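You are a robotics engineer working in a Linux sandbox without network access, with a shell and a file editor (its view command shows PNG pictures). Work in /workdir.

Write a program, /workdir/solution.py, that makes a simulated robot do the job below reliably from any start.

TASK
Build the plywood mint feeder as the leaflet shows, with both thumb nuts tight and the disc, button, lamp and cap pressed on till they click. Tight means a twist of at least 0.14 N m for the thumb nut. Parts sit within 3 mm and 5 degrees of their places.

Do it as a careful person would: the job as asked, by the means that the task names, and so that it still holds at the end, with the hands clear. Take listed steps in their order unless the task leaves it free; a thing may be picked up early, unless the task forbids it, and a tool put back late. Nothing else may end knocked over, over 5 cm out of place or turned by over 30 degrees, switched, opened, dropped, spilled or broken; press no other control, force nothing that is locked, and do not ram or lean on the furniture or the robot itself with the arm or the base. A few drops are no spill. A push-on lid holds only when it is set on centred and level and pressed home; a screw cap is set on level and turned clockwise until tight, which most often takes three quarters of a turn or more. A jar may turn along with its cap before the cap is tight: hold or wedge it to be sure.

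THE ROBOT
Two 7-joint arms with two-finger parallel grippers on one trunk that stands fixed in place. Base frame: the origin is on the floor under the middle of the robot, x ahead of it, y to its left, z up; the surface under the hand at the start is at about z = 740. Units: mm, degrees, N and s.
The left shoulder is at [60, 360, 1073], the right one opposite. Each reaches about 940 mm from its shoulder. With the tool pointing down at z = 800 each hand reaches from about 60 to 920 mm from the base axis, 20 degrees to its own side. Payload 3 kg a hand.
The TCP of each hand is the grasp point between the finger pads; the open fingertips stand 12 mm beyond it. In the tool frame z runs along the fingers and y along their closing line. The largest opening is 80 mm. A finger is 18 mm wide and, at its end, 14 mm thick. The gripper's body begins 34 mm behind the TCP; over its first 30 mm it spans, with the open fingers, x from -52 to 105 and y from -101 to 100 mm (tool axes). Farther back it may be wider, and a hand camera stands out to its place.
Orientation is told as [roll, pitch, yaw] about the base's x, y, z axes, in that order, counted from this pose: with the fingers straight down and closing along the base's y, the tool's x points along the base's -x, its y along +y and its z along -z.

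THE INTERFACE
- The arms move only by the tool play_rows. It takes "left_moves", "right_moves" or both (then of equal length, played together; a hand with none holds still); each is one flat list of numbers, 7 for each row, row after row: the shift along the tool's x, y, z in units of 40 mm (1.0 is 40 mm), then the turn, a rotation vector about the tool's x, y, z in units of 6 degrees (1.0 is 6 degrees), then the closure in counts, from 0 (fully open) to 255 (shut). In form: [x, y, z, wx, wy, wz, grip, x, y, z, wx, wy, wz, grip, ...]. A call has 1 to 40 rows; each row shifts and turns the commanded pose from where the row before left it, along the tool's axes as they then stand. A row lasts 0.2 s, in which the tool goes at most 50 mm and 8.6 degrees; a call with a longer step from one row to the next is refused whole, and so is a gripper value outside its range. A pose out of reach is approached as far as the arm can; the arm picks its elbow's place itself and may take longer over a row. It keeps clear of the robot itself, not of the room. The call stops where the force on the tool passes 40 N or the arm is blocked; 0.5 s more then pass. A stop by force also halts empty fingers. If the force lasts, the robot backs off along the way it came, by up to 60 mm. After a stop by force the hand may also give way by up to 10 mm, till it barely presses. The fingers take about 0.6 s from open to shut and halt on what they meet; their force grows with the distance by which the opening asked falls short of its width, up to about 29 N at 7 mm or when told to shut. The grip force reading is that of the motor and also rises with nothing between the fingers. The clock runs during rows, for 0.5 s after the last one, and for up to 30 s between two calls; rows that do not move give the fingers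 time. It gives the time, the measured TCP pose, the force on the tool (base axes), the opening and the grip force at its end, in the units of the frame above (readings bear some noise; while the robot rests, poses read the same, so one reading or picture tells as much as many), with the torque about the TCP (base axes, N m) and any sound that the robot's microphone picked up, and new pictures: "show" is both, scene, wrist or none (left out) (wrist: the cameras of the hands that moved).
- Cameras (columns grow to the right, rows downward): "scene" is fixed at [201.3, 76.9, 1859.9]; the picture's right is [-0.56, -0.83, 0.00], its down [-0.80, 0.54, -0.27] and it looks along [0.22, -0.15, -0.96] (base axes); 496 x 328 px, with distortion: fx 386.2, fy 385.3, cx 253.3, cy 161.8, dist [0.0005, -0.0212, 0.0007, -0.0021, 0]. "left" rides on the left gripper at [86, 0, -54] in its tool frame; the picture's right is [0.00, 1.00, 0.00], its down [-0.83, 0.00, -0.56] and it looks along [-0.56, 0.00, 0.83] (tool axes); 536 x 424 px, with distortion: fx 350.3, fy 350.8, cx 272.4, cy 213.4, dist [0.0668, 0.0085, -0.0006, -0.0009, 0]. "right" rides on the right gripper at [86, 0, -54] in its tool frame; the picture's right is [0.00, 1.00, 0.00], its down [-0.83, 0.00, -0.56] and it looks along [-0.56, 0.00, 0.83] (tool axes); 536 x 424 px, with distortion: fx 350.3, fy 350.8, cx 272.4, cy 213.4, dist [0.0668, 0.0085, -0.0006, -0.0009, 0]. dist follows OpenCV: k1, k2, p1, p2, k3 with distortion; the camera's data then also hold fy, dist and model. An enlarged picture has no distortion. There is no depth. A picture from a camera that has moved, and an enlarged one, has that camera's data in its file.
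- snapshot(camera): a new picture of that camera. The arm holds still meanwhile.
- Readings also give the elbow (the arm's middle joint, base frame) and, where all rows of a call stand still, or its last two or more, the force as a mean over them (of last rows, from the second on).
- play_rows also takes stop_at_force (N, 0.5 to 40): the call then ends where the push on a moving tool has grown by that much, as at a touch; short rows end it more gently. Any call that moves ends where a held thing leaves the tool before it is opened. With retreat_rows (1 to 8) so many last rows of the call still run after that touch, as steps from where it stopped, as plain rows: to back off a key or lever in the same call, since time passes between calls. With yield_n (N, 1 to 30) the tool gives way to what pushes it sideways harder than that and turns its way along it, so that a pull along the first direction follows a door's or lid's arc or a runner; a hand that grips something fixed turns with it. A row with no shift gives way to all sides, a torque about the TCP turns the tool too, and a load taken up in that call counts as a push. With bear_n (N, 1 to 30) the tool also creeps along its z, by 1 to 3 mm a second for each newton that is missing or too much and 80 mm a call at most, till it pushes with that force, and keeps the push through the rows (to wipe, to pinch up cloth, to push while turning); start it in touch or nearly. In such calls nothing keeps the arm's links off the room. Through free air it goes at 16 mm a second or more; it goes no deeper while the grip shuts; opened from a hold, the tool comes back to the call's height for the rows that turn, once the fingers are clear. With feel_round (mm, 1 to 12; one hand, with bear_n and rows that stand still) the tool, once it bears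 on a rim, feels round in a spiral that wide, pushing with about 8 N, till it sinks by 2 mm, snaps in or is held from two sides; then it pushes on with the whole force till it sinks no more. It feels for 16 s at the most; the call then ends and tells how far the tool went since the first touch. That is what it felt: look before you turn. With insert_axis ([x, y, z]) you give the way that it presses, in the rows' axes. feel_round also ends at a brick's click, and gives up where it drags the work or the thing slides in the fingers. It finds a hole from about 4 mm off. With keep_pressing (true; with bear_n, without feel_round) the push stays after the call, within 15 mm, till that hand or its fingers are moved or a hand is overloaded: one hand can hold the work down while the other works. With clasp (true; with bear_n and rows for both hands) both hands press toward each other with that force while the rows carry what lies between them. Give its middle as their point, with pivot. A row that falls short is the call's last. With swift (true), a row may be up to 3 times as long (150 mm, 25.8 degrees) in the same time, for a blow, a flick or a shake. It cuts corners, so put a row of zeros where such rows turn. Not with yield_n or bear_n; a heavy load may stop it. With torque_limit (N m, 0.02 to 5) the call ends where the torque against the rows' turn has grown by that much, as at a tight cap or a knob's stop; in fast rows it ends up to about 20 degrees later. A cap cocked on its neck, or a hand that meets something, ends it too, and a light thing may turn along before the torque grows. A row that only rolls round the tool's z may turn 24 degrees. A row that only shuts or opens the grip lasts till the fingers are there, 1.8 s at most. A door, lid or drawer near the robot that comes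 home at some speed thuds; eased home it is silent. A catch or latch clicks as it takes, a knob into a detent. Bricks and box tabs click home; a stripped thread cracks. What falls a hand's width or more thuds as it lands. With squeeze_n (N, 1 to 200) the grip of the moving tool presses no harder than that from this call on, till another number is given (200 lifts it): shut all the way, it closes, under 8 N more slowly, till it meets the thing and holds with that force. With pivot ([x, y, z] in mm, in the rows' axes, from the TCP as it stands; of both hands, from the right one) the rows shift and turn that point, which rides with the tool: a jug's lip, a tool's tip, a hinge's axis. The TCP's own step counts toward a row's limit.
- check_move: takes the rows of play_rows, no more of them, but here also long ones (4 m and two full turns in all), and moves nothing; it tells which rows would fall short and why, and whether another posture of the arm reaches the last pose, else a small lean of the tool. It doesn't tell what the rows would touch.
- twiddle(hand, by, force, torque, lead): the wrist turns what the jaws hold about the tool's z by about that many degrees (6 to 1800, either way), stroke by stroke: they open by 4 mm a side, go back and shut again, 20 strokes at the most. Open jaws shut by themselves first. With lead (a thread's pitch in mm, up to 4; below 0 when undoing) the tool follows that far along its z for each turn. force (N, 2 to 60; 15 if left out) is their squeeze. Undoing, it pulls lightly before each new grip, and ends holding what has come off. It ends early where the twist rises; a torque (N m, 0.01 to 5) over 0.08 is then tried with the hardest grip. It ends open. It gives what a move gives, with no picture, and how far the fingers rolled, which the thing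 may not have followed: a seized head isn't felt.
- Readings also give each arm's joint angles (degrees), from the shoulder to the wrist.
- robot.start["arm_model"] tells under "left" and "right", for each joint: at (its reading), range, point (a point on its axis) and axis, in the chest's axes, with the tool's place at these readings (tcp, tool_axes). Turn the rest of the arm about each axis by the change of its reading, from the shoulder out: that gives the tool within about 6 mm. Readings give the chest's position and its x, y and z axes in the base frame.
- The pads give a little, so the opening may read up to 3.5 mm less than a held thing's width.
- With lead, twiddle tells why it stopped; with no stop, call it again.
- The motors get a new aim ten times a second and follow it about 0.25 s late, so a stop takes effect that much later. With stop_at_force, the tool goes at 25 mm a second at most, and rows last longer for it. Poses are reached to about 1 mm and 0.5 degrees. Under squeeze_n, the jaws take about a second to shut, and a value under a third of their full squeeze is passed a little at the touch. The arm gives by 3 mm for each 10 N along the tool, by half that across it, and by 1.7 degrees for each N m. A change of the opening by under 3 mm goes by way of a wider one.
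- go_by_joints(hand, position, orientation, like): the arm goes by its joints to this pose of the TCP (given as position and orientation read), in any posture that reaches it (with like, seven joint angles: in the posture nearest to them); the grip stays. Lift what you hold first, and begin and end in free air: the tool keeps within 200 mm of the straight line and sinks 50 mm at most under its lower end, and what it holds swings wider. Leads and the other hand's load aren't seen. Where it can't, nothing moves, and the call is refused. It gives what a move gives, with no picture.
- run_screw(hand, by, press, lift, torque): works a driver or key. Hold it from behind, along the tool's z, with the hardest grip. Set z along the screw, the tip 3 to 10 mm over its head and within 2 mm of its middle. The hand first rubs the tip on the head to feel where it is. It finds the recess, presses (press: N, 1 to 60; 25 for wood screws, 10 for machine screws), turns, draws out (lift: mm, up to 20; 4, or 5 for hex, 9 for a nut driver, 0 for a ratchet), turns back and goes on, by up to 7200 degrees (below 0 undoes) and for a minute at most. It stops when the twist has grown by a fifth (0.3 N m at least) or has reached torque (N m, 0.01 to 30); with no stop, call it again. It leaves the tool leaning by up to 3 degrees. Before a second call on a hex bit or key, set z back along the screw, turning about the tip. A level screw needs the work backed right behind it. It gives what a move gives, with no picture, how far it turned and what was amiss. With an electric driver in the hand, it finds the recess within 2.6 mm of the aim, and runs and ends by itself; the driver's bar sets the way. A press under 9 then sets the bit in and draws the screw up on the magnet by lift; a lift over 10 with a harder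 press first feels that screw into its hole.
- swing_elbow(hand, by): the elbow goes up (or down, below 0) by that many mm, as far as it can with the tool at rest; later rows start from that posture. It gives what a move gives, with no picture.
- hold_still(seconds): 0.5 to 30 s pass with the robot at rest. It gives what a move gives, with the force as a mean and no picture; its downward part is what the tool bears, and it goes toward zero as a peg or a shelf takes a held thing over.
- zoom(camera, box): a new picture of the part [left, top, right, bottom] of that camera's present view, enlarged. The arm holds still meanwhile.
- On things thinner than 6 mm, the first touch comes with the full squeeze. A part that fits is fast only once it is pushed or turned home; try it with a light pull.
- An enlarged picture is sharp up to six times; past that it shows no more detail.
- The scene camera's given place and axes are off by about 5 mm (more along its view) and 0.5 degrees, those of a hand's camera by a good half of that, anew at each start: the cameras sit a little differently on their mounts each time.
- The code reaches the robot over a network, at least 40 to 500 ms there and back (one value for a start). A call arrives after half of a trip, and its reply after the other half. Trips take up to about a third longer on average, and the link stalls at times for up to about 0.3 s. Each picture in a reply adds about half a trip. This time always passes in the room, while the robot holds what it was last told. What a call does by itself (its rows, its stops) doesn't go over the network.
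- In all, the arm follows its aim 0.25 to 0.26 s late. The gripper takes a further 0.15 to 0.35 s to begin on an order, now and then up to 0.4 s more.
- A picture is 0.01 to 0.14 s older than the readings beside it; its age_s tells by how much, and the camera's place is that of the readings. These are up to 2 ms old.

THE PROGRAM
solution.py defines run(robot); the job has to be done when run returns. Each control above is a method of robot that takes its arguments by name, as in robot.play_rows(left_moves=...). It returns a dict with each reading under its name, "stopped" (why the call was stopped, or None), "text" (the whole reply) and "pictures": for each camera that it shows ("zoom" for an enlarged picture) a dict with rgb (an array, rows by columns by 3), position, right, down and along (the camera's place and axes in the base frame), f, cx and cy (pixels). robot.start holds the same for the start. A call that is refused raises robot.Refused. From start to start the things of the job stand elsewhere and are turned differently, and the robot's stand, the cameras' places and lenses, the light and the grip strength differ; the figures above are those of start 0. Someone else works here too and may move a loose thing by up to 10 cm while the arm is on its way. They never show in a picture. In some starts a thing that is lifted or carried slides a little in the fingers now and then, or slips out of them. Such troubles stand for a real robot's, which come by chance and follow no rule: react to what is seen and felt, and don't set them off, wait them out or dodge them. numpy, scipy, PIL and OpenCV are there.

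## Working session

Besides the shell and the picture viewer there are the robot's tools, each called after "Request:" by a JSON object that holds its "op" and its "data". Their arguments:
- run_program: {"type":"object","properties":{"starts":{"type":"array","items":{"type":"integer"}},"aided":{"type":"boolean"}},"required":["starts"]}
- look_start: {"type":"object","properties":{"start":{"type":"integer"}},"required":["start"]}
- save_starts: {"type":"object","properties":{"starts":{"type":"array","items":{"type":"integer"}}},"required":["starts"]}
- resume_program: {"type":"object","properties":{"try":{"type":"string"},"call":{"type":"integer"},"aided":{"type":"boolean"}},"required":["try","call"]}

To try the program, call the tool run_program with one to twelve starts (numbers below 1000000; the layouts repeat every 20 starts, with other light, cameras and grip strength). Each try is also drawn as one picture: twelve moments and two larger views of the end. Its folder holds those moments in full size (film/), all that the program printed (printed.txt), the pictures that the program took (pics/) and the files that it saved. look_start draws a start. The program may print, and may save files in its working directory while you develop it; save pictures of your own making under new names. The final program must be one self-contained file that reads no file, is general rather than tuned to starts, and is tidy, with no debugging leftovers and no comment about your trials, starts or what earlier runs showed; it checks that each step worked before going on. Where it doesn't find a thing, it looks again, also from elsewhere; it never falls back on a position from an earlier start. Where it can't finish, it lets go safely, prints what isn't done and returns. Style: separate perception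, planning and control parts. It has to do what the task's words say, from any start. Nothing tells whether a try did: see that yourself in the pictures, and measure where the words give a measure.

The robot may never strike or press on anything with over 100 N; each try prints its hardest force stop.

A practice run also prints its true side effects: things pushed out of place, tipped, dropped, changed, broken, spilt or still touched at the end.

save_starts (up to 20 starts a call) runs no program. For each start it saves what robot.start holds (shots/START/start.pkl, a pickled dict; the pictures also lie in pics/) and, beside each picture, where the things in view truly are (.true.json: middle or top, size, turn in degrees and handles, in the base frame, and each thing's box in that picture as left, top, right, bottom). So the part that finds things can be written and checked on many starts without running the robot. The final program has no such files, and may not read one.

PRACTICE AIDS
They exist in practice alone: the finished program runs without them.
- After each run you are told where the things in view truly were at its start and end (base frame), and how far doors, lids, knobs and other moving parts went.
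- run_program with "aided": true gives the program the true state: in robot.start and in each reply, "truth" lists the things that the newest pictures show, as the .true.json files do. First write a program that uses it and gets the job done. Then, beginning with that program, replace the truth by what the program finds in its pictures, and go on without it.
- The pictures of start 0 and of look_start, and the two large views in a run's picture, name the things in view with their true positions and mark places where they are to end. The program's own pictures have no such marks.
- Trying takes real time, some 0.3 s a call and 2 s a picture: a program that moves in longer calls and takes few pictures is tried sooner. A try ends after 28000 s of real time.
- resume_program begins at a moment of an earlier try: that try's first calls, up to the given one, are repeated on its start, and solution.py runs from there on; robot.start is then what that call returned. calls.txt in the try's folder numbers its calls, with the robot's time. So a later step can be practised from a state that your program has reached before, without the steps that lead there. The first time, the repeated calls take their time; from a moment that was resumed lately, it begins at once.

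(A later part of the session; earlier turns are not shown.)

```bash
cd /workdir && cat src/e_scene.py src/g_control.py | cut -c1-200
```

```text
# ======================================================================================
# Perception: what is known of the table
# ======================================================================================

SURE = 0.5
PLAUSIBLE = 0.28
LENIENT = 0.8


class Scene:
    """The fixtures, the loose parts and the feeder as far as it is built."""

    def __init__(self, table):
        self.table = table
        self.things = []
        self.seats = {}
        self.stood = set()

    def of(self, kind):
        return [thing for thing in self.things if thing.kind == kind]

    def without(self, *things):
        return [thing for thing in self.things if thing not in things]

    def loose(self, kind=None):
        kinds = [kind] if kind else [step.kind for step in STEPS]
        return [thing for thing in self.without(*self.seats) if thing.kind in kinds]

    def fitted(self, kind):
        return next((part for part in self.seats if part.kind == kind), None)

    def missing(self):
        return [kind for kind, count in KIT.items() if len(self.of(kind)) < count]

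    @property
    def due(self):
        """The next step of the leaflet."""
        return STEPS[len(self.seats) - 1]

    @property
    def reference(self):
        """The part of the feeder that shows best from above."""
        return self.fitted("deck") or self.fitted("base")

    def goal(self, step, turn=0):
        """Where the part of a step belongs; its mate locates it once that is fitted."""
        mate = self.fitted(step.mate) or self.reference
        return mate.T @ inv(self.seats[mate]) @ step.seat @ pose(yaw=turn)

    def level(self, part, T):
        """A fitted part's pose with the height and the level that its seat gives it."""
        return pose(*T[:2, 3], self.table.height + self.seats[part][2, 3], yaw_of(T))

    def move_feeder(self, T):
        change = T @ inv(self.reference.T)
        for part in self.seats:
            part.T = change @ part.T

    def sight_feeder(self, view, least):
        """Corrects the feeder's pose, and that of each part that locates another, if it shows well enough."""
        seen = Thing(self.reference.kind, self.level(self.reference, self.reference.T))
        if fit(seen, [view], self.without(self.reference), (1.5, 1.5, 0.3, 0, 0, 1)) < least:
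            return False
        self.move_feeder(seen.T)
        for kind in {step.mate for step in STEPS if not self.fitted(step.kind)} - {"base", "deck"}:
            mate = self.fitted(kind)
            seen = mate and Thing(kind, mate.T)
            if mate and fit(seen, [view], self.without(mate), (0.6, 0.6, 0, 0, 0, 0.4)) > SURE:
                mate.T = seen.T
        return True

    def seek_feeder(self, views):
        """Finds the feeder again after it has been moved."""
        if any(self.sight_feeder(view, 0.7) for view in views):
            return True
        old, world = self.reference.T, self.without(*self.seats)
        evidence = [Evidence(view, world, self.table) for view in views]
        height = self.level(self.reference, old)[2, 3]
        found = find(self.reference.kind, evidence, world, self.table, old[:2, 3], 160, height)
        if not found.gain > 0:
            return False
        self.move_feeder(found.thing.T @ pose(yaw=180 * (abs(yaw_of(inv(old) @ found.thing.T)) > 90)))
        if any(self.sight_feeder(view, SURE) for view in views):
            return True
        self.move_feeder(old)
        return False

    def sight(self, part, view, reach):
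        """Corrects a loose part's pose if it shows where it was, or within some reach of there."""
        world = self.without(part)
        evidence = [Evidence(view, world, self.table)]
        best = Finding(Thing(part.kind, part.T)).refine(evidence, world, self.table)
        if best.edges < SURE:
            other = find(part.kind, evidence, world, self.table, part.middle, reach)
            best = other if other.merit > 1.3 * best.merit else best
        if best.edges < SURE and best.match < PLAUSIBLE:
            return False
        part.T = best.thing.T
        return True

    def over_seat(self, part):
        """Poses at which a part that is due might have come to rest if it fell over its seat."""
        step = self.due
        shifts = itertools.product((0, 12, 12j, -12, -12j), np.linspace(2, step.entry + 3, 2 + step.entry // 15))
        return [shifted(self.goal(step), (aside.real, aside.imag, z)) for aside, z in shifts if part.kind == step.kind]

    def locate(self, part, views, near, leniency):
        """Looks for a part that may lie in any way, in views from several sides; tells whether it is found."""
        world = self.without(part)
        evidence = [Evidence(view, world, self.table, leniency) for view in views]
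        guesses = [T for T in self.over_seat(part) if norm(T[:2, 3] - near[:2]) < 60]
        found = find_fallen(part.kind, evidence, world, self.table, near, 60, guesses)
        sure = found.match > (SURE if leniency else PLAUSIBLE)
        part.T = found.thing.T if sure else part.T
        return sure

    def glimpse(self, part, views, near):
        """About where a part shows plainly in these views, in a list that is empty if it does not."""
        world = self.without(part)
        found = find(part.kind, [Evidence(view, world, self.table) for view in views], world, self.table, near, 300)
        return [found.thing.middle] if found.match > PLAUSIBLE / 2 else []

    def oddities(self, part, views, near):
        """A few places at which these views show something unexplained that might be a part."""
        world, places = self.without(part), []
        evidence = [Evidence(view, world, self.table, LENIENT) for view in views]
        for thing in rough_poses(part.kind, evidence, world, self.table, near, 400):
            if all(norm((thing.middle - place)[:2]) > 50 for place in places):
                places.append(thing.middle)
        return places[:3]

    def sight_held(self, part, view, doubtful):
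        """Corrects the pose of a part in the hand, which may have slid, and tells how well it shows."""
        best, expected = 0.0, part.T
        for slid, spread in ((0, (1.2, 0.4, 0.15, 0.5, 0.6, 1)), (2, (1.2, 0.4, 4, 0.5, 3, 1)),
                             (10, (1.2, 0.4, 3, 0.5, 3, 1)), (0, (4, 0.5, 5, 1.5, 8, 3))):
            if best < (0.9 if doubtful or slid == 10 and part.T[2, 3] < expected[2, 3] - 4 else 0.78):
                seen = Thing(part.kind, shifted(expected, -slid * UP))
                quality = fit(seen, [view], self.without(part), spread, view.tool)
                if quality > best + (0.03 if slid == 10 and part.T[2, 3] < expected[2, 3] - 4 else 0.1):
                    best, part.T = quality, seen.T
        return best

    def sight_fitted(self, part, view):
        """Whether a part that has just been fitted shows within the tolerance of its place."""
        seen = Thing(part.kind, part.T)
        quality = fit(seen, [view], self.without(part), (1, 1, 1, 1, 1, 1))
        off = untwist(inv(part.T) @ seen.T)
        part.T = self.level(part, seen.T if quality > SURE else part.T)
        return quality > 0.4 and norm(off[:3]) < 3 and norm(off[3:]) < 4

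    def mark_bumps(self, tool, width):
        """Notes that something unknown lies under one of the fingertips."""
        self.things += [Thing("bump", tool @ pose(0, sign * (width / 2 + 7), 12)) for sign in (-1, 1)]

    def forget_bumps(self):
        self.things = self.without(*self.of("bump"))

    def sketch(self, views):
        """Finds the largest things roughly, as far as cameras allow that are not yet calibrated."""
        evidence = [Evidence(view, [], self.table) for view in views]
        for kind in ("leaflet", "base", "deck"):
            found = find(kind, evidence, self.things, self.table)
            if found.gain > 0:
                self.add(found.thing, evidence)

    def take_stock(self, views, closer):
        """Checks the loose parts against new views and looks for all that is missing.

        For a doubtful finding it asks closer(point) for one more view.
        """
        before = self.loose()
        self.things = self.without(*before)
        evidence = [Evidence(view, self.things, self.table) for view in views]
        for part in sorted(before, key=lambda part: -part.bulk):
            if Finding(part).refine(evidence, self.things, self.table).match > PLAUSIBLE:
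                self.add(part, evidence)
        for kind, count in KIT.items():
            for _ in range(count - len(self.of(kind))):
                found = find(kind, evidence, self.things, self.table)
                looked = []
                while kind not in FURNITURE and 0 < found.match < SURE and len(looked) < 3:
                    if any(norm(found.thing.middle - point) < 30 for point in looked):
                        break
                    looked.append(found.thing.middle)
                    evidence += [Evidence(view, self.things, self.table) for view in closer(looked[-1])]
                    found = find(kind, evidence, self.things, self.table)
                if found.match > PLAUSIBLE:
                    self.add(found.thing, evidence)

    def add(self, thing, evidence):
        """Takes in a thing together with the stand that goes with it."""
        self.things.append(thing)
        if thing.kind == "base":
            self.seats[thing] = np.eye(4)
        for e in evidence:
            e.add(thing)
        if thing.kind in STANDS and thing.kind not in self.stood:
            for stand in self.stands(thing, evidence):
                self.add(stand, evidence)

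    def stands(self, part, evidence):
        """The rack or riser that goes with a part, in a list that is empty if that is not known yet."""
        name, turn = RISERS.get(part.kind, (part.kind + " rack", 0))
        height = self.table.height
        raised = [other for other in self.of(part.kind) if abs(other.T[2, 3] - height - STANDS[part.kind]) < 2]
        if name in FURNITURE:
            self.stood.add(part.kind)
            found = find(name, evidence, self.things, self.table, part.middle, 30 if raised else np.inf)
            if found.match > PLAUSIBLE:
                return [found.thing]
        if len(raised) < KIT[part.kind]:
            return []
        self.stood.add(part.kind)
        stand = Thing(name, pose(*np.mean([other.T[:2, 3] for other in raised], 0), height, yaw_of(part.T) + turn))
        if part.kind not in RISERS:
            Finding(stand).refine(evidence, self.things, self.table)
            for other in raised:
                Finding(other).refine(evidence, [stand, *self.without(other)], self.table)
        return [stand]


# ======================================================================================
# Control
# ======================================================================================

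ROW = np.array([40.0, 40.0, 40.0, 6.0, 6.0, 6.0])
# The twists tried on a thumb nut, from the highest that the fingers can give down to one that is still tight.
TWISTS = (0.22, 0.185, 0.16)


class Setback(Exception):
    """Something has not gone as planned, and the step has to be taken up afresh."""


class Obstruction(Setback):
    """The fingers have met something on their way to a part."""


class Load:
    """A part in the hand: its pose in the tool's frame, where it came from, and its width between the pads."""

    def __init__(self, part, T, width):
        self.part, self.T, self.origin, self.width = part, T, part.T, width

    @property
    def cloud(self):
        return apply(self.T, self.part.shape)


class Hand:
    """One arm with its gripper and its camera."""

    def __init__(self, robot, side, readings):
        self.robot, self.side, self.readings = robot, side, readings
        self.camera = Camera(readings, side)
        self.roll_range = readings["arm_model"][side]["range"][6]
        self.closure, self.gap = 0, 80.0
        self.bias = np.zeros(3)
        self.load = None
        self.sounds = ""
        self.aim, self.doubt = self.tool, 1.0

    def reading(self, name):
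        return np.array(self.readings[f"{self.side}_{name}"])

    @property
    def tool(self):
        return shifted(tool_pose(self.readings, self.side), self.bias)

    @property
    def width(self):
        return float(self.reading("width"))

    @property
    def holding(self):
        return self.load is not None and self.width > max(self.load.width - 4, 1.5)

    @property
    def roll_left(self):
        """How far the wrist can still turn clockwise."""
        angle = self.reading("joint angles")[6]
        return self.roll_range[1] - angle if self.side == "right" else angle - self.roll_range[0]

    def rows(self, path):
        steps = [untwist(inv(a) @ b) for a, b in zip([self.aim] + path, path)]
        return [[*map(float, v / ROW), self.closure] for v in steps]

    def moves(self, rows):
        return {self.side + "_moves": [number for row in rows for number in row]}

    def follow(self, rows, stopped):
        """Keeps track of the commanded pose, round which the measured one scatters by the motors' steps."""
        for row in rows:
            self.aim = self.aim @ twist(row[:6] * ROW)
            self.doubt += 0.02 + norm(row[:3]) / 50
        off = untwist(inv(self.aim) @ self.tool)
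        gain = 1.0 if stopped or norm(off[:3]) > 2.5 or norm(off[3:]) > 1 else self.doubt / (self.doubt + 1)
        self.aim, self.doubt = self.aim @ twist(gain * off), gain

    def send(self, rows, **options):
        """Plays rows; tells whether they ended at a touch that the options asked for."""
        for first in range(0, len(rows), 40):
            try:
                reply = self.robot.play_rows(**self.moves(rows[first:first + 40]), **options)
            except self.robot.Refused as refusal:
                raise Setback(str(refusal)) from refusal
            self.readings.update(reply)
            self.sounds += reply.get("heard", "")
            stopped = reply["stopped"]
            self.follow(rows[first:first + 40], stopped)
            if self.load and not self.holding:
                raise Setback(f"the {self.load.part.kind} has left the {self.side} hand")
            touched = stopped and ("asked" in stopped or "force" in stopped and "stop_at_force" in options)
            if stopped and not touched and "feel_round" not in options:
                raise Setback(stopped)
            if stopped:
                return True
        return False

    def can_follow(self, path):
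        return "every row is in reach" in self.robot.check_move(**self.moves(self.rows(path)))["text"]

    def move(self, *goals, step=25.0, **options):
        goals = [self.aim, *goals]
        return self.send(self.rows([T for a, b in zip(goals, goals[1:]) for T in line(a, b, self.side, step)]), **options)

    def rise(self, height, **options):
        return self.move(shifted(self.aim, height * UP), **options)

    def settle(self, goal, within):
        """Goes to a pose by touch, then takes out what the motors have left of the way; tells whether it touched."""
        touched = self.move(goal, stop_at_force=4)
        for _ in range(2):
            if not touched and norm(apply(inv(goal), self.tool[:3, 3])[:2]) > within:
                touched = self.move(self.aim @ inv(self.tool) @ goal, stop_at_force=4)
        return touched

    def arrived(self, goal):
        off = untwist(inv(goal) @ self.tool)
        return norm(off[:3]) < 4 and norm(off[3:]) < 2

    def fly(self, goal, roof, gap=80.0):
        """Goes to a pose by a way above everything, and by touch where it comes down close to things."""
        self.gap = self.gap if self.load else gap
        self.set_opening(0 if self.load else gap)
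        load = [self.load.cloud] if self.load else []
        for _ in range(2):
            path = [self.aim, *roof.flight(self.aim, goal, self.side, load)]
            while len(path) > 1 and roof.skims(path[-1], load):
                path.pop()
            self.send(self.rows(path[1:]))
            if self.arrived(path[-1]) and roof.skims(goal, load) and self.move(goal, stop_at_force=7):
                self.rise(25)
                raise Setback(f"the {self.side} hand has touched something on its way down")
            if self.arrived(goal):
                return
        raise Setback(f"the {self.side} arm does not reach its goal")

    def wait(self, rows=1, **options):
        return self.send([[0.0] * 6 + [self.closure]] * rows, **options)

    def set_opening(self, width):
        """The fingers go to this width in the next rows."""
        self.closure = int(np.clip(round(255 * (1 - width / 80)), 0, 255))

    def view(self, picture):
        view = View(picture, self.camera, self.width)
        change = 0.3 * (view.tool[:3, 3] - self.tool[:3, 3])
        self.bias, self.aim = self.bias + change, shifted(self.aim, change)
        if self.load:
            self.load.part.T = view.tool @ self.load.T
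        return view

    def look(self, points=None):
        """A picture, enlarged to the part of the view that holds these points."""
        lens = self.camera.lens
        size = np.array(lens["rgb"].shape[1::-1], float)
        if points is not None:
            local = apply(inv(self.tool @ self.camera.mount @ twist(self.camera.error)), points)
            pixels = np.clip(local[:, :2] / np.maximum(local[:, 2:], 1) * lens["f"] + [lens["cx"], lens["cy"]], 0, size)
            half = size / 2 * max(((np.ptp(pixels, axis=0) + 40) / size).max(), 1 / 4)
            if half[0] < 0.45 * size[0]:
                centre = np.clip((pixels.min(0) + pixels.max(0)) / 2, half, size - 1 - half)
                corners = [float(v) for v in (*(centre - half), *(centre + half))]
                return self.view(self.robot.zoom(camera=self.side, box=corners)["pictures"]["zoom"])
        return self.view(self.robot.snapshot(camera=self.side)["pictures"][self.side])

    def close_on(self, part, grip, goal, touched):
        """Shuts the fingers on a part if they have come near enough to the pose of the grip."""
        off = apply(inv(goal), self.tool[:3, 3]) * [1, 0, 1]
        if norm(off) > max(2.0 if touched else 3.0, 10 - grip.depth):
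            raise (Obstruction if touched else Setback)(f"the fingers do not get to the {part.kind}")
        self.closure = 255
        self.wait()
        if not max(grip.width - 4.5, 1.5) < self.width < grip.width + 3:
            raise Setback(f"the fingers do not close on the {part.kind} as they should")
        self.load = Load(part, shifted(inv(grip.T), -off), self.width)

    def grasp(self, part, grip):
        """Comes down on a part from above, grips it and lifts it clear."""
        goal = part.T @ grip.T
        height = np.clip(part.cloud[:, 2].max() + 17 - goal[2, 3], 0, HOVER - 20)
        touched = self.settle(shifted(goal, height * UP), 1.0)
        for _ in range(2):
            if not touched and abs(goal[2, 3] - self.tool[2, 3]) > (1 if grip.depth < 10 else 0.6):
                touched = self.rise(goal[2, 3] - self.tool[2, 3], step=2, stop_at_force=5)
        self.close_on(part, grip, goal, touched)
        if self.rise(30, stop_at_force=12):
            raise Setback(f"the {part.kind} is caught")

    def take_over(self, giver, grip):
        """Comes along its fingers at the part in the other hand, and takes it from there."""
        part, origin = giver.load.part, giver.load.origin
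        goal = giver.tool @ giver.load.T @ grip.T
        try:
            self.close_on(part, grip, goal, self.settle(goal @ pose(z=-30), 0.7) or self.settle(goal, 1.0))
        except Setback:
            self.back_off(self.gap)
            raise
        self.load.origin = origin
        giver.back_off(giver.width + 8)

    def open(self, width):
        self.load = None
        self.set_opening(width)
        self.wait()

    def back_off(self, width):
        """Lets go and draws back along the fingers."""
        self.open(width)
        self.move(self.aim @ pose(z=-APART), step=20)

    def release(self):
        """Lets go and rises clear."""
        self.open(self.width + 8 if self.load else self.gap)
        self.rise(HOVER, step=15)

    def insert(self, seat, entry, pushes, click=False):
        """Lowers the held part onto a seat, by touch, and tells whether it has gone home."""
        goal = seat @ inv(self.load.T)
        self.sounds = ""

        def gap():
            return self.tool[2, 3] - goal[2, 3]

        def home():
            return "snap" in self.sounds if click else gap() < 1.2

        def push(force):
            if not home():
                self.rise(-max(gap(), 0) - 1.5 - 0.35 * force, step=2 if gap() > 4 else 1, stop_at_force=force)

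        def askew():
            points = apply(self.load.T, [(0, 0, 0)]) if self.load.part.kind in ROUND else self.load.cloud
            return norm((apply(self.tool, points) - apply(goal, points))[:, :2], axis=1).max()

        mouth = shifted(goal, (entry + 2.5) * UP)
        for _ in range(3):
            if not self.settle(mouth, 0.5):
                self.rise(-gap() - 3, step=2, stop_at_force=4)
            if not (entry - 1.2 < gap() < entry + 3 and askew() > 0.5):
                break
        for force in pushes:
            push(force)
            if force == 8 == pushes[0] and not home() and np.clip(0.45 * entry, 2.5, 4.5) < gap() < entry + 3:
                self.wait(2, bear_n=8, feel_round=2.5)
                push(4)
        return home() if click else gap() < np.clip(0.45 * entry, 2.2, 4.5)

    def screw(self, seat):
        """Spins the held nut down its stud, stroke by stroke, and tightens it; tells whether it is tight."""
        def rolls(angle, count):
            return [[0, 0, 0, 0, 0, angle / 6, self.closure]] * int(np.clip(count, 0, 40))

        def regrip(stroke):
            self.set_opening(self.load.width + 8.5)
            rows = rolls(0, 1) + self.rows([pose(*axis, heading(self.aim, self.side)[0]) @ DOWN])
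            rows += rolls(-24, (stroke - self.roll_left) // 24)
            self.closure = 255
            self.send(rows + rolls(0, 1) + [[0, 0, 0.02, 0, 0, 0, 255]])

        axis = np.r_[apply(self.tool, self.load.T[:3, 3])[:2], seat[2, 3] + 18.5]
        self.send(rolls(-24, (170 - self.roll_left) // 24))
        for limit in TWISTS:
            for _ in range(13):
                if self.send(rolls(24, (self.roll_left - 20) // 24), torque_limit=0.08):
                    break
                regrip(300)
            else:
                return False
            regrip(150)
            self.rise(-1.5, stop_at_force=5)
            if self.send(rolls(1.5, 30), torque_limit=limit) and self.send(rolls(1, 15), torque_limit=max(0.8 * limit, 0.15)):
                return "crack" not in self.sounds
            regrip(300)
        return False


def look_together(hands, goals, roof):
    """Brings both hands to their goals at once and returns what their cameras see there."""
    rows = []
    for hand in hands:
        hand.closure = 0
        goal = shifted(goals[hand.side], max(0, roof.lift(goals[hand.side])) * UP)
        rows.append(hand.rows(roof.flight(hand.aim, goal, hand.side)))
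    count = max(map(len, rows)) + 1
    for first in range(0, count, 40):
        moves = {}
        for hand, own in zip(hands, rows):
            moves.update(hand.moves((own + [[0] * 7] * count)[first:min(first + 40, count)]))
        reply = hands[0].robot.play_rows(**moves, show="wrist")
        hands[0].readings.update(reply)
    for hand in hands:
        hand.follow([], True)
    return [hand.view(reply["pictures"][hand.side]) for hand in hands]
```

```bash
cd /workdir && cat rg.py && cat t27.py && cat t19.py && cat dev.py && cat t41.py
```

```text
# regression of the first stocktaking on saved runs
from t27 import *
import re
cv2.setNumThreads(1)
def first_after(r):
    L=open(folder(r)+'/log.txt').read();i=L.index('> carry_out');return max([20]+[int(k) for k in re.findall(r'view(\d+)',L[:i])]),int(re.search(r'view(\d+)',L[i:]).group(1))
def survey_of(r):
    last,nxt=first_after(r);v,W=lv(r,nxt);cams={}
    for s in SIGN: cams[s]=Camera.__new__(Camera);vars(cams[s]).update(v.d['cam'][s])
    return [lv(r,k,cams)[0] for k in range(1,nxt)],W,v.d['table']
if __name__=='__main__':
  for r in sys.argv[1:]:
    V,W,h=survey_of(r);t0=time.time();S=Scene(Table(V[:12],h));M={};f0=core.find;cl=[]
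    def spy(*a,**k): x=f0(*a,**k);M[x.thing]=x.match;return x
    def closer(p):
        got=[v for v in V[20:] if norm(v.project(p)-v.centre)<40][:1];cl.append('+' if got else '-');return got
    core.find=spy;S.take_stock(V[:12]+V[12:20][1::4],closer);core.find=f0;out=[]
    for t in S.things:
        if t.kind=='board riser':
            rack=S.of('wall rack')[0];b=S.of('board')[0];true=rack.T[:2,3]+[120,0];out.append('riser err %s y%.0f (board off %s) q%.2f'%(np.round(t.T[:2,3]-true),wrap(yaw_of(t.T)-90,180),np.round(b.T[:2,3]-true),M.get(t,0)));continue
        if 'rack' in t.kind or 'riser' in t.kind: continue
        c=[(norm(o.middle-t.middle),o) for o in W if o.kind==t.kind];d,o=min(c,key=lambda a:a[0]) if c else (-1,t)
        if abs(d)>2.5 or d<0 or angle_between(t,o)>8 or M.get(t,1)<.5: out.append('%s e%.0f a%.0f q%.2f'%(t.kind,d,angle_between(t,o),M.get(t,1)))
    print(r,'%.0fs'%(time.time()-t0),''.join(cl),S.missing(),'; '.join(out),flush=True)
from vw import *
import time
def scene_of(r,k):
    v,W=lv(r,k);sc=Scene(table(r));sc.things=W;todo=list(STEPS);base=[t for t in W if t.kind=='base'][0]
    for t,(_,_,f) in zip(W,v.d['things']):
        if f and t is base: sc.seats[t]=np.eye(4)
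        elif f:
            S=inv(base.T)@t.T;st=min([s for s in STEPS if s.kind==t.kind],key=lambda s:norm(s.seat[:3,3]-S[:3,3]));sc.seats[t]=st.seat@pose(yaw=yaw_of(S))
    return sc
if __name__=='__main__':
    sc=scene_of('20_43',94);p=sc.loose('spacer')[0];print(p.T);step=STEPS[14]
    around=Surroundings(sc.without(p),sc.table.height)
    G=grips('spacer',STEEP);print(len(G),[(round(180-tilt_of(g.T)),g.depth) for g in G])
    for g in G[:20]:
        tool=p.T@g.T;print(np.round(tool[2,:3],2),around.near(p.middle).room(tool,18))
# offline planning on saved worlds
from t11 import *
def world(n):
    V=views(n);S=Scene(Table(V,740.));S.things=[Thing(k,T) for k,T in dbg.load(f'v/w{n}.pkl')];S.seats[S.of('base')[0]]=np.eye(4);return S
def d(w): return '%s c%.1f r%.1f l%.0f'%(w.side[0],w.cost,w.room,180-tilt_of(w.taken))
def reloc(S,w,out): out.append('RELOC %s %s->%s'%(w.part.kind,d(w),w.goal[:2,3].round()));w.part.T=pose(*w.goal[:2,3],740,yaw_of(w.goal))
if __name__=='__main__':
  for n in map(int,sys.argv[1:]):
    S=world(n);t0=time.time();out=[];ok=set()
    for step in STEPS:
      for tries in range(5):
        for later in {l.kind:l for l in STEPS[STEPS.index(step)+1:]}.values():
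            for part in set(S.loose(later.kind))-ok:
                room=room_later(S,part,later);ways=relocations(S,part,later,S.things) if room<AMPLE else []
                ways=[w for w in ways if w.room>room+.5]
                if ways: out.append('[%s] ahead %.1f'%(step.kind,room));reloc(S,ways[0],out)
                if room>=AMPLE: ok.add(part)
        parts=S.loose(step.kind)
        if not parts: out.append('NO '+step.kind);p=Thing(step.kind,S.goal(step));S.things.append(p);S.seats[p]=step.seat;break
        ways=sorted([w for p in parts for w in seatings(S,p,step,S.things)],key=lambda w:w.cost)
        if ways:
            w=ways[0];turn=yaw_of(inv(S.goal(step))@w.goal);w.part.T=w.goal;S.seats[w.part]=step.seat@pose(yaw=turn)
            if w.cost>4.5 or n<0: out.append('%s %s'%(step.kind,d(w)))
            break
        done=False
        for part in parts:
            others=[] if not part.upright and relocations(S,part,step,S.things) else blockers(S,part,step)
            for moved in (*others,part):
                due=step if moved is part else next(l for l in STEPS if l.kind==moved.kind)
                ways=relocations(S,moved,due,S.things)
                if ways: out.append('[%s]'%step.kind);reloc(S,ways[0],out);done=True;break
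            if done: break
        if not done:
            out.append('FAIL '+step.kind);p=parts[0];p.T=S.goal(step);S.seats[p]=step.seat;break
    print(n,'%.0fs'%(time.time()-t0),'; '.join(out),flush=True)
# ---- development wrapper ----
import sys,os,time,pickle,traceback
np.set_printoptions(precision=2,suppress=True,linewidth=250)
_NAMES={'feeder base':'base','side wall':'wall','cross brace':'brace','servo plate':'plate','controller board':'board','block battery':'battery','catch dish':'dish','hopper bridge':'bridge','feeder deck':'deck','servo':'servo','spacer':'spacer','hopper tube':'tube','start button':'button','pilot lamp':'lamp','thumb nut':'nut','pocket disc':'disc','hopper cap':'cap','leaflet':'leaflet'}
class _D: n=0;depth=0;f=None;B=None;truth=[];t0=time.time();k=0;clock=0;cpu=0
def _log(*a):
    print('  '*_D.depth+' '.join(str(x) for x in a),file=_D.f,flush=True)
def _p(T): return '(%.1f %.1f %.1f y%.1f t%.1f)'%(*T[:3,3],yaw_of(T),tilt_of(T))
def _s(x):
    if isinstance(x,Thing): return x.kind+_p(x.T)
    if isinstance(x,Step): return 'step:'+x.kind
    if isinstance(x,Transfer): return 'way[%s %s w%.0f gap%.0f room%.1f c%.1f lean%.0f %s]'%(x.part.kind,x.side,x.grip.width,x.gap,x.room,x.cost,180-tilt_of(x.taken),_p(x.goal) if x.goal is not None else '')
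    if isinstance(x,Hand): return x.side
    if isinstance(x,View): return 'view%d'%getattr(x,'k',-1)
    if isinstance(x,np.ndarray): return _p(x) if x.shape==(4,4) else str(x) if x.size<7 else 'arr'
    if isinstance(x,(list,tuple)): return '[%d]'%len(x) if len(x)>2 or (x and not isinstance(x[0],(Transfer,View))) else '['+','.join(map(_s,x))+']'
    if isinstance(x,(float,np.floating)): return '%.2f'%x
    if isinstance(x,(int,str,bool,np.bool_)) or x is None: return str(x)
    return type(x).__name__
def _true(t):
    c=[(norm(np.array(o['centre'])-t.middle),o) for o in _D.truth if _NAMES.get(o['name'])==t.kind and 'centre' in o]
    if not c: return ''
    d,o=min(c,key=lambda a:a[0]);return 'belief-truth %s yaw %.1f'%(t.middle-o['centre'],wrap(yaw_of(t.T)-o.get('yaw',0),180))
class _Spy:
    def __init__(s,r): s.r=r;s.start=r.start;s.Refused=r.Refused
    def __getattr__(s,k):
        f=getattr(s.r,k)
        def g(**a):
            _D.n+=1;r=f(**a)
            if r.get('truth'): _D.truth=r['truth']
            _D.clock=r.get('clock',_D.clock)
            x=[l for l in r.get('text','').split('\n') if l and not l.startswith(('clock','left_','right_','chest','stops so far','left joints','right joints','stopped in row'))]
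            if k in('zoom','snapshot') or 'every row is in reach' in r.get('text',''): return r
            o={q:v for q,v in a.items() if not q.endswith('_moves')};t=''
            for side in SIGN:
                if side+'_position' in r and (side+'_moves' in a or a.get('hand')==side):
                    t+=' %s%d %s F%s M%s w%.1f j7 %.0f'%(side[0].upper(),len(a.get(side+'_moves',[]))//7,np.array(r[side+'_position']),np.array(r[side+'_contact_force']),np.array(r[side+'_moment']),r[side+'_width'],r[side+'_joint angles'][6])
            st=r.get('stopped') or ''
            _log('#%d %.0fs %s'%(_D.n,_D.clock,k.replace('play_rows','')),t,o or '','TOUCH' if 'asked' in st else ('STOP '+st[:160]) if st else '',r.get('heard',''),' | '.join(l for l in x if 'truth' not in l and not l.startswith('stopped'))[:260])
            return r
        return g
def _trace(c,name,after=None):
    f=getattr(c,name) if c else globals()[name]
    def g(*a,**k):
        t=time.process_time();n=_D.n
        head='%s(%s)'%(name,', '.join([_s(x) for x in a[1 if c else 0:]]+[_s(x) for x in k.values()]))
        if after is None: _log('>',head)
        _D.depth+=1
        try: r=f(*a,**k)
        except Exception as e: _D.depth-=1;_log('!',name,type(e).__name__,e);raise
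        _D.depth-=1
        if after: _log('=',head,'->',_s(r),after(a,r),'cpu%.1f'%(time.process_time()-t))
        elif r is not None and not isinstance(r,Hand): _log('<',name,_s(r))
        return r
    setattr(c,name,g) if c else globals().__setitem__(name,g)
for _n in 'get_bearings survey find_feeder seek look_round hand_over take set_down relocate seat let_go make_way carry_out withdraw closer'.split(): _trace(Builder,_n)
for _n in 'grasp insert screw release take_over'.split(): _trace(Hand,_n)
for _n in 'sight sight_held sight_fitted locate'.split(): _trace(Scene,_n,lambda a,r:_p(a[1].T)+' '+_true(a[1]))
for _n in 'glimpse oddities mark_bumps'.split(): _trace(Scene,_n,lambda a,r:str(np.round(r)) if r else '')
for _n in 'sight_feeder seek_feeder'.split(): _trace(Scene,_n,lambda a,r:_s(a[0].reference)+' '+_true(a[0].reference))
for _n in 'take_stock sketch'.split(): _trace(Scene,_n,lambda a,r:''.join('\n      %s %s'%(_s(t),_true(t)) for t in a[0].things)+'\n missing %s'%a[0].missing())
_trace(None,'find',lambda a,r:'%s match %.2f'%(_s(r.thing),r.match))
_trace(None,'calibrate',lambda a,r:str([h.camera.error for h in _D.B.hands.values()]))
_trace(None,'find_fallen',lambda a,r:'%s match %.2f edges %.2f'%(_s(r.thing),r.match,r.edges))
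for _n in 'relocations blockers relays'.split(): _trace(None,_n,lambda a,r:'')
_follow=Hand.follow
def _f(h,rows,stopped):
    A=h.aim
    for r in rows: A=A@twist(r[:6]*ROW)
    _D.inn.append((h.side,len(rows),bool(stopped),A,h.tool,h.doubt));_follow(h,rows,stopped)
_D.inn=[];Hand.follow=_f
_ins=Hand.insert
def _in(h,seat,*a):
    _log('tool goal',(seat@inv(h.load.T))[:3,3]-h.bias);return _ins(h,seat,*a)
Hand.insert=_in
_view=Hand.view
def _v(h,picture):
    v=_view(h,picture);_D.k+=1;v.k=_D.k;sc=_D.B.scene
    pic=dict(picture);pic['rgb']=cv2.imencode('.png',np.asarray(picture['rgb']))[1]
    pickle.dump(dict(pic=pic,side=h.side,width=h.width,cam={s:dict(vars(o.camera),lens=None) for s,o in _D.B.hands.items()},things=[(t.kind,t.T,t in sc.seats) for t in sc.things] if sc else [],table=_D.B.table,truth=_D.truth,call=_D.n),open('v%03d.pkl'%_D.k,'wb'))
    return v
Hand.view=_v
_init=Builder.__init__
def _i(b,r): _init(b,r);_D.B=b
Builder.__init__=_i
_run=run
def run(robot):
    _D.f=open('log.txt','w');cv2.setNumThreads(1)
    try: _run(_Spy(robot))
    except Exception: traceback.print_exc(file=_D.f);_D.f.flush();print(traceback.format_exc()[-700:])
    pickle.dump(_D.inn,open('inn.pkl','wb'))
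    print('calls',_D.n,'clock %.0f real %.0f cpu %.0f'%(_D.clock,time.time()-_D.t0,time.process_time()))
from rg import *
V,W,h=survey_of('21_46');tb=Table(V[:12],h)
for kind,near in (('button',(613,-168)),('nut',(486,-215)),('cap',(455,-280))):
    Wk=[t for t in W if t.kind!=kind or norm(t.middle[:2]-near)>30]
    E=[Evidence(v,Wk,tb) for v in V[:12]+V[12:20][1::4]]
    print(kind)
    for f in search(kind,E,Wk,tb,np.zeros(2),np.inf,None)[:4]:
        a='%s t%.0f s%.1f'%(f.thing.middle.round(),tilt_of(f.thing.T),f.merit);f.refine(E,Wk,tb);g,c=sum(e.gain(f.thing) for e in E)
        print('  ',a,'->',f.thing.middle.round(),'merit %.1f edges %.2f gain %.0f/%.0f'%(f.merit,f.edges,g,c))
    f=Finding(Thing(kind,pose(*near,h))).refine(E,Wk,tb);print('  true',f.thing.middle.round(),'edges %.2f'%f.edges,[tuple(e.gain(f.thing).round()) for e in E if e.gain(f.thing)[1]])
```

```bash
cd /workdir && cat src/d_search.py
```

```text
# ======================================================================================
# Perception: finding things by colour and shape
# ======================================================================================


def likeness(seen, expected, latitude=1.0):
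    """From 0 to 1, how well colours match those expected, with allowance for light and shade."""
    power = np.einsum("...i,...i", expected, expected)
    product = np.einsum("...i,...i", seen, expected)
    light = np.maximum(product / power, 0.05)
    hue = (np.einsum("...i,...i", seen, seen) - product ** 2 / power) / (4 + 0.05 * light * np.sqrt(power)) ** 2
    return 1 / (1 + (hue / (2.5 * latitude) + (np.log(light) / 0.5) ** 2) ** 2)


def balance(camera, views):
    """Sets a camera's gains so that the commonest colour, which is the table's, reads as in the models."""
    pixels = np.vstack([view.smooth[::6, ::6].reshape(-1, 3) for view in views]) + 0.1
    commonest = max(pixels[::len(pixels) // 60], key=lambda colour: likeness(pixels, colour).sum())
    typical = np.median(pixels[likeness(pixels, commonest) > 0.5], axis=0)
    camera.gain = np.float32(ALBEDO[MATERIAL["table"]] / typical)


class Table:
    """The height and the outline of the table, and the patches of it that were seen bare."""

    CELL = 5.0

    def __init__(self, views, height):
        self.height = height
        x, y = np.meshgrid(np.arange(0, 1200, self.CELL), np.arange(-1000, 1000, self.CELL), indexing="ij")
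        self.cells = np.stack([x, y, np.full(x.shape, height)], -1)
        bare = np.zeros(x.shape, bool)
        for view in views:
            pixels = view.project(self.cells)
            bare |= view.inside(pixels) & (likeness(view.colours(pixels), ALBEDO[MATERIAL["table"]]) > 0.7)
        _, labels = cv2.connectedComponents(cv2.erode(np.uint8(bare), np.ones((3, 3))))
        self.sides = ConvexHull(self.cells[labels == np.bincount(labels[labels > 0]).argmax()][:, :2]).equations
        self.space = cv2.distanceTransform(np.uint8(bare), cv2.DIST_L2, 5) * self.CELL

    def holds(self, points, margin=0.0):
        return (points[:, :2] @ self.sides[:, :2].T + self.sides[:, 2]).max(1) < -margin


class Evidence:
    """A view at half size, and how far the things known so far explain it.

    Leniency, from 0 to 1, is how far a pixel that nothing explains speaks for a thing of another colour.
    """

    def __init__(self, view, things, table, leniency=0.0):
        self.view, self.leniency = view, leniency
        self.size = (view.size + 1) // 2
        self.pixels = 2.0 * np.stack(np.meshgrid(*map(np.arange, self.size)), -1).reshape(-1, 2)
        everywhere = np.arange(len(self.pixels))
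        self.depth, self.material, self.colour, owner = view.render(self.pixels, things)
        self.usable = (table.holds(self.meet(everywhere, table.height)) | (owner >= 0))
        self.usable &= ~self.grown(self.material == MATERIAL["hand"], 7)
        self.excused = self.material == MATERIAL["paper"]
        for k, thing in enumerate(things):
            if thing.kind in STANDS:
                self.excused |= self.outline(thing) & (owner != k)
        seen = (view.smooth[::2, ::2] * view.camera.gain).reshape(-1, 3)
        self.seen = seen / np.float32(np.median((seen.sum(1) / self.colour.sum(1))[self.usable]) if self.usable.any() else 1)
        self.known = np.zeros(len(self.pixels), np.float32)
        self.explain(everywhere)

    def grown(self, mask, by):
        return cv2.dilate(np.uint8(mask).reshape(self.size[::-1]), np.ones((by, by))).ravel() > 0

    def meet(self, index, height):
        """Where the rays of some pixels come down to a height."""
        rays, eye = self.view.rays(self.pixels[index]), self.view.T[:3, 3]
        return eye + rays * ((height - eye[2]) / np.minimum(rays[:, 2], -0.05))[:, None]

    def outline(self, thing):
        corners = np.int32(np.clip(self.view.project(thing.cloud) / 2 + 0.5, -9999, 9999))
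        return cv2.fillConvexPoly(np.zeros(self.size[::-1], np.uint8), cv2.convexHull(corners), 1).ravel() > 0

    def explain(self, index):
        """Rims, which blur, and print, and what shows through holes are not held against the models."""
        seen, colour = self.seen[index], self.colour[index]
        beside = np.take(self.colour, index + np.outer([1, -1], [1, self.size[0]]).reshape(4, 1), 0, mode="clip")
        doubtful = (abs(beside - colour).sum(2) > 60).any(0) | self.excused[index]
        doubtful |= (self.material[index] == MATERIAL["shade"]) & (seen.sum(1) < 150)
        latitude = np.where(self.material[index] == MATERIAL["table"], 0.3, 1)
        shadow = likeness(seen, 0.65 * colour, latitude) * np.where(self.material[index] == MATERIAL["grey"], 0.6, 0.9)
        self.known[index] = np.max([likeness(seen, colour, latitude), shadow, 0.25 + 0.55 * doubtful], axis=0)

    def cover(self, thing):
        """The pixels that a thing would cover, with its depth, material and colour there."""
        index = np.flatnonzero(self.grown(self.outline(thing), 3))
        depth, material, colour, owner = self.view.render(self.pixels[index], [thing])
        nearer = (owner == 0) & (depth < self.depth[index]) & self.usable[index]
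        return index[nearer], depth[nearer], material[nearer], colour[nearer]

    def gain(self, thing):
        """By how many pixels a thing would explain the view better, and how many it would cover, but for wood on wood."""
        index, _, material, colour = self.cover(thing)
        like = np.maximum(likeness(self.seen[index], colour), self.leniency * (1 - self.known[index]))
        telling = (material != MATERIAL["wood"]) | (self.material[index] != material)
        telling |= likeness(self.colour[index], colour) < 0.8
        return np.array([(like - self.known[index])[telling].sum(), telling.sum()])

    def add(self, thing):
        index, depth, material, colour = self.cover(thing)
        outline = self.outline(thing)
        self.excused |= outline & (thing.kind in STANDS)
        self.depth[index], self.material[index], self.colour[index] = depth, material, colour
        self.excused[index] = material == MATERIAL["paper"]
        self.explain(np.flatnonzero(self.grown(outline, 5)))


class Figure:
    """Coloured points that stand for a kind of thing.

    Given a way in which it rests, the figure has its lowest point at height 0; else it has its middle there.
    """

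    def __init__(self, kind, rest=None):
        free = rest is None
        thing = Thing(kind, np.eye(4) if free else rest)
        cloud, middle = thing.cloud, thing.middle
        self.kind, self.bulk = kind, thing.bulk
        self.T = shifted(thing.T, -np.r_[middle[:2], middle[2] if free else cloud[:, 2].min()])
        self.radius = norm(np.ptp(cloud, axis=0)[:2 + free]) / 2
        samples = []
        for solid in thing.solids:
            points, normals, side = solid.surface(max(np.sqrt(len(cloud)) / 6, 2.5))
            T = self.T @ solid.at
            material = np.where(side, MATERIAL[solid.side], MATERIAL[solid.face])
            samples.append(np.c_[apply(T, points), normals @ T[:3, :3].T, solid.areas(side), material])
        samples = np.vstack(samples)
        outside = samples[:, :3] + 0.4 * samples[:, 3:6]
        hidden = np.any([solid.holds(apply(inv(self.T @ solid.at), outside)) for solid in thing.solids], axis=0)
        samples = np.float32(np.random.default_rng(0).permutation(samples[~hidden & (free | (samples[:, 5] > -0.3))]))
        self.points, self.normals, self.areas = samples[:, :3], samples[:, 3:6], samples[:, 6]
        self.materials = samples[:, 7].astype(int)
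        self.colours = shaded(self.materials, self.normals[:, 2])

    def score(self, positions, turns, evidence, count):
        """For each position and rotation, how much better the figure would explain the views."""
        points, normals, areas = self.points[:count], self.normals[:count], self.areas[:count]
        turns = np.float32(turns.as_matrix())
        colours = shaded(self.materials[:count], turns[:, 2] @ normals.T)
        gain, covered = np.zeros((2, len(positions)))
        for e in evidence:
            view, T = e.view, np.float32(e.view.T)
            margin = -self.radius * view.focus[0] / norm(positions - T[:3, 3], axis=1)
            rows = np.flatnonzero(view.inside(view.project(positions), margin[:, None]))
            if not len(rows):
                continue
            to_view = turns[rows].transpose(0, 2, 1) @ T[:3, :3]
            local = points @ to_view + np.float32(apply(inv(T), positions[rows]))[:, None]
            depth = np.maximum(local[..., 2], 20)
            u, v = (np.rint((local[..., k] / depth * view.focus[k] + view.centre[k]) / 2).astype(int) for k in (0, 1))
            inside = (u >= 0) & (u < e.size[0]) & (v >= 0) & (v < e.size[1])
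            index = (v * e.size[0] + u) * inside
            size = np.maximum(-np.einsum("...i,...i", normals @ to_view, local), 0) * areas / depth ** 3
            size *= (inside & e.usable[index] & (depth < e.depth[index] + 3)) * view.focus[0] ** 2 / 4
            known = e.known[index]
            like = np.maximum(likeness(e.seen[index], colours[rows]), max(self.kind == "leaflet", e.leniency) * (1 - known))
            gain[rows] += (size * (like - known)).sum(1)
            covered[rows] += size.sum(1)
        scale = self.areas.sum() / areas.sum()
        return gain * scale / np.sqrt(covered * scale + self.bulk / 8)

    def rate(self, places, evidence, count):
        """The scores of rows of x, y, z and yaw."""
        return self.score(places[:, :3], Rotation.from_euler("z", places[:, 3:], degrees=True), evidence, count)

    def seeds(self, e, heights, chance):
        """Places that put a point of the figure on an unexplained pixel of its colour."""
        weight = self.areas * (0.3 + np.maximum(self.normals[:, 2], 0))
        _, patch = cv2.connectedComponents(np.uint8((e.known < 0.5) & e.usable).reshape(e.size[::-1]))
        patch = patch.ravel()
        share = (patch > 0) / np.sqrt(np.bincount(patch)[patch] + self.bulk / 8) + 1e-12
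        index = chance.choice(len(patch), min(20 * np.count_nonzero(patch), 20000), p=share / share.sum())
        point = chance.choice(len(weight), len(index), p=weight / weight.sum())
        match = (likeness(e.seen[index], self.colours[point]) > 0.7) | (chance.random(len(index)) < e.leniency / 4)
        index, offset = index[match], self.points[point[match]]
        z, yaw = chance.choice(heights, len(index)), chance.uniform(-180, 180, len(index))
        turned = (offset[:, 0] + 1j * offset[:, 1]) * np.exp(1j * np.radians(yaw))
        return np.c_[e.meet(index, z + offset[:, 2])[:, :2] - np.c_[turned.real, turned.imag], z, yaw]

    def search(self, evidence, heights, allowed):
        """The best few places of the figure among those allowed, as pairs of a score and a thing."""
        chance = np.random.default_rng(0)
        places = np.vstack([self.seeds(e, heights, chance) for e in evidence])
        places = chance.permutation(places[allowed(places)])[:2500]
        scores = self.rate(places, evidence, 60) if len(places) else np.zeros(1)
        wander = np.array([3 + self.radius / 12, 3 + self.radius / 12, 0, 6 + 300 / self.radius])
        found = []
        for _ in range(14):
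            least = 0.3 * max((score for score, _ in found), default=0)
            if scores.max() <= least or sum(score > least for score, _ in found) == 5:
                break
            best = places[scores.argmax()]
            apart = norm(places[:, :3] - best[:3], axis=1) / (8 + self.radius / 4) + abs(wrap(places[:, 3] - best[3])) / 150
            share = 1.0
            while share > 0.15:
                tries = best + np.vstack([np.zeros(4), share * wander * chance.normal(size=(40, 4))])
                merit = self.rate(tries, evidence, 1200 if self.radius > 150 else 250)
                share *= 0.95 if merit.max() > max(merit[0], 0) * 1.01 + 0.1 else 0.55
                best, score = tries[merit.argmax()], max(merit.max(), 0)
            thing = Thing(self.kind, pose(*best) @ self.T)
            if self.radius < 50:
                gain, covered = sum(e.gain(thing) for e in evidence)
                score = max(gain, 0) / np.sqrt(covered + self.bulk / 8)
            scores[apart < (1 if score else 2.2)] = -np.inf
            found += [(score, thing)] if score else []
        return found

    def climb(self, thing, evidence, floor):
        """The best pose, turned any way and not below a floor, that small steps from that of a thing lead to."""
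        chance = np.random.default_rng(0)
        T = thing.T @ inv(self.T)
        position, turn = T[:3, 3], Rotation.from_matrix(T[:3, :3])
        wander = np.repeat([2 + self.radius / 20, 4 + 200 / self.radius], 3)
        share = 1.0
        while share > 0.12:
            steps = np.vstack([np.zeros(6), share * wander * chance.normal(size=(70, 6))])
            positions, turns = position + steps[:, :3], Rotation.from_rotvec(steps[:, 3:], degrees=True) * turn
            positions[:, 2] = np.maximum(positions[:, 2], floor - (turns.as_matrix()[:, 2] @ self.points.T).min(1))
            merit = self.score(positions, turns, evidence, 500)
            share *= 0.97 if merit.max() > max(merit[0], 0) * 1.005 + 0.05 else 0.6
            position, turn = positions[merit.argmax()], turns[merit.argmax()]
        return Thing(self.kind, frame(position, turn.as_matrix()) @ self.T)

    def turned_about(self, point, evidence):
        """The thing with its middle at a point, in the few unlike ways in which it best fits there."""
        turns = Rotation.random(1500, random_state=0)
        scores = self.score(np.tile(point, (len(turns), 1)), turns, evidence, 150)
        found = []
        for k in np.argsort(-scores)[:60]:
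            thing = Thing(self.kind, frame(point, turns[k].as_matrix()) @ self.T)
            if len(found) < 4 and all(angle_between(thing, other) > 45 for other in found):
                found.append(thing)
        return found


def angle_between(a, b):
    """By how much two poses of a thing are turned against each other, as far as that shows."""
    if a.kind in ROUND:
        return np.degrees(np.arccos(np.clip(a.T[:3, 2] @ b.T[:3, 2], -1, 1)))
    turns = (0, 180) if a.kind in TWO_FOLD else (0,)
    return min(norm(untwist(inv(a.T) @ b.T @ pose(yaw=turn))[3:]) for turn in turns)


def plainest(thing):
    """Of the poses that leave a thing looking the same, one with its top up and, if it is round, its x level."""
    T = thing.T
    if thing.kind in REVERSIBLE and T[2, 2] < 0:
        T = T @ pose(z=REVERSIBLE[thing.kind], roll=180)
    if thing.kind in ROUND:
        T = T @ pose(yaw=-np.degrees(np.arctan2(T[2, 0], T[2, 1])))
    return T


def same_pose(a, b):
    """Whether two poses of a thing are so alike that one edge fit serves for both."""
    return angle_between(a, b) < 25 and norm(a.T[:3, 3] - b.T[:3, 3]) < 4 + a.radius / 6


def floors(kind, upright, table):
    """The heights at which a thing rests on the table or on its stand."""
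    if not upright or kind not in STANDS:
        return table.height + np.zeros(1)
    return table.height + np.array([0, STANDS[kind]] if kind in RISERS else [STANDS[kind]])


class Finding:
    """A pose of a thing; its merit ranks it among others, and its match, up to 1, tells how sure it is."""

    def __init__(self, thing, score=0.0):
        self.thing = thing
        self.odds = 1.0 if thing.upright else 0.75 if thing.T[2, 2] > -0.5 else 0.45
        self.merit, self.match, self.gain, self.edges = score * self.odds, 0.0, 0.0, 0.0

    def refine(self, evidence, world, table, free=False):
        """Fits the thing to the edges in the views that show most of it; unless free, it keeps its rest."""
        thing = self.thing
        views = [e.view for e in sorted(evidence, key=lambda e: -(e.outline(thing) & e.usable).sum())[:3]]
        loose, turn = 1.5 + thing.radius / 50, 1.5 + 100 / thing.radius
        levels = floors(thing.kind, thing.upright, table)
        if free:
            fit(thing, views, world, (loose, loose, loose, 1.5 * turn, 1.5 * turn, 1.5 * turn),
                frame(thing.middle, np.eye(3)))
            thing.T = plainest(thing)
        elif len(levels) > 1 and len(views) > 1 and thing.T[2, 3] < levels[1] + 1 and tilt_of(thing.T) < 0.1:
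            fit(thing, views, world, (loose, loose, 8, 0, 0, turn))
            thing.T[2, 3] = levels[abs(levels - thing.T[2, 3]).argmin()]
        self.edges = fit(thing, views, world, (loose, loose, 0, 0, 0, turn))
        self.gain, covered = sum(e.gain(thing) for e in evidence)
        covered += thing.bulk / 8
        self.merit = self.gain / np.sqrt(covered) * (0.1 + self.edges) ** 2 * self.odds
        self.match = self.edges * np.sqrt(np.clip(4 * self.gain / covered, 0, 1))
        return self

    def rival(self, evidence):
        """The likeliest pose among those that are merely turned on the spot."""
        middle = pose(*self.thing.middle)
        turned = [Thing(self.thing.kind, middle @ pose(yaw=turn) @ inv(middle) @ self.thing.T)
                  for turn in (range(15, 360, 15) if self.thing.kind == "disc" else [180])]
        return Finding(max(turned, key=lambda thing: sum(e.gain(thing)[0] for e in evidence)))


def search(kind, evidence, world, table, near, reach, height):
    """The likeliest poses of a thing that rests on the table, on its stand, on a known thing or at a given height."""
    tops = {round(thing.T[2, 3] + solid.high) for thing in world if tilt_of(thing.T) < 3
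            for solid in thing.solids if solid.at[2, 2] == 1} if kind not in FURNITURE and not height else ()
    ground = cKDTree(np.vstack([np.zeros((1, 3))] + [thing.cloud for thing in world]))
    found = []
    for k, rest in enumerate(rests(kind)):
        levels = [height] if height else floors(kind, k == 0, table)

        def allowed(places):
            borne = np.isin(places[:, 2], levels) | (ground.query(places[:, :3], distance_upper_bound=4)[0] < 4)
            return borne & (norm(places[:, :2] - near[:2], axis=1) < reach) & table.holds(places)

        figure, own = Figure(kind, rest), []
        heights = np.r_[np.repeat(levels, 1 + len(tops) // 6), list(tops)]
        for score, thing in sorted(figure.search(evidence, heights, allowed), key=lambda pair: -pair[0]):
            if not any(same_pose(thing, other.thing) for other in own):
                own.append(Finding(thing, score * 0.9 ** len(own)))
        found += own
    return sorted(found, key=lambda finding: -finding.merit)


def find(kind, evidence, world, table, near=np.zeros(2), reach=np.inf, height=None):
    """The best supported finding of a thing of this kind; one without a match if there is none."""
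    found = search(kind, evidence, world, table, near, reach, height)
    if not found:
        return Finding(Thing(kind, np.eye(4)))
    short = [finding for finding in found if finding.merit >= 0.5 * found[0].merit]
    short = short[:3 if found[0].thing.radius > 50 else 6]
    best = max((finding.refine(evidence, world, table) for finding in short), key=lambda finding: finding.merit)
    if kind not in TWO_FOLD and not (kind in ROUND and abs(best.thing.T[2, 2]) > 0.9):
        best = max(best, best.rival(evidence).refine(evidence, world, table), key=lambda finding: finding.gain)
    return best


def rough_poses(kind, evidence, world, table, near, reach):
    """Where a thing might rest at any height up to that of the things round it, the likeliest first."""
    ground = np.vstack([[(*near[:2], table.height)], *(thing.cloud for thing in world if thing.kind != "leaflet")])
    top = ground[norm(ground[:, :2] - near[:2], axis=1) < reach + Thing(kind, np.eye(4)).radius, 2].max()

    def allowed(places):
        return (norm(places[:, :2] - near[:2], axis=1) < reach) & table.holds(places)

    found = [pair for rest in rests(kind)
             for pair in Figure(kind, rest).search(evidence, np.arange(table.height, top + 8, 4), allowed)]
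    return [thing for _, thing in sorted(found, key=lambda pair: -pair[0])]


def find_fallen(kind, evidence, world, table, near, reach, guesses):
    """The best supported finding of a thing that may also lean on others or lie near one of some guessed poses."""
    def rated(thing):
        gain, covered = sum(e.gain(thing) for e in evidence)
        return Finding(thing, gain / np.sqrt(covered + thing.bulk / 8))

    plain = find(kind, evidence, world, table, near, reach)
    starts = rough_poses(kind, evidence, world, table, near, reach)[:6] + [plain.thing] * int(plain.gain > 0)
    figure = Figure(kind)
    found = [rated(figure.climb(thing, evidence, table.height)) for thing in starts]
    for best in sorted(found, key=lambda finding: -finding.merit)[:1]:
        found += [rated(figure.climb(thing, evidence, table.height))
                  for thing in figure.turned_about(best.thing.middle, evidence)]
    short = []
    for finding in sorted(found, key=lambda finding: -finding.merit):
        if len(short) < 5 and not any(same_pose(finding.thing, other.thing) for other in short):
            short.append(finding)
    guessed = [Thing(kind, T) for T in guesses]
    guessed.sort(key=lambda thing: -fit(thing, [e.view for e in evidence], world, (5, 5, 4, 4, 4, 6)))
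    short += map(Finding, guessed[:2])
    best = max((finding.refine(evidence, world, table, True) for finding in short),
               key=lambda finding: finding.merit, default=plain)
    return best if best.merit > 1.25 * plain.merit else plain
```

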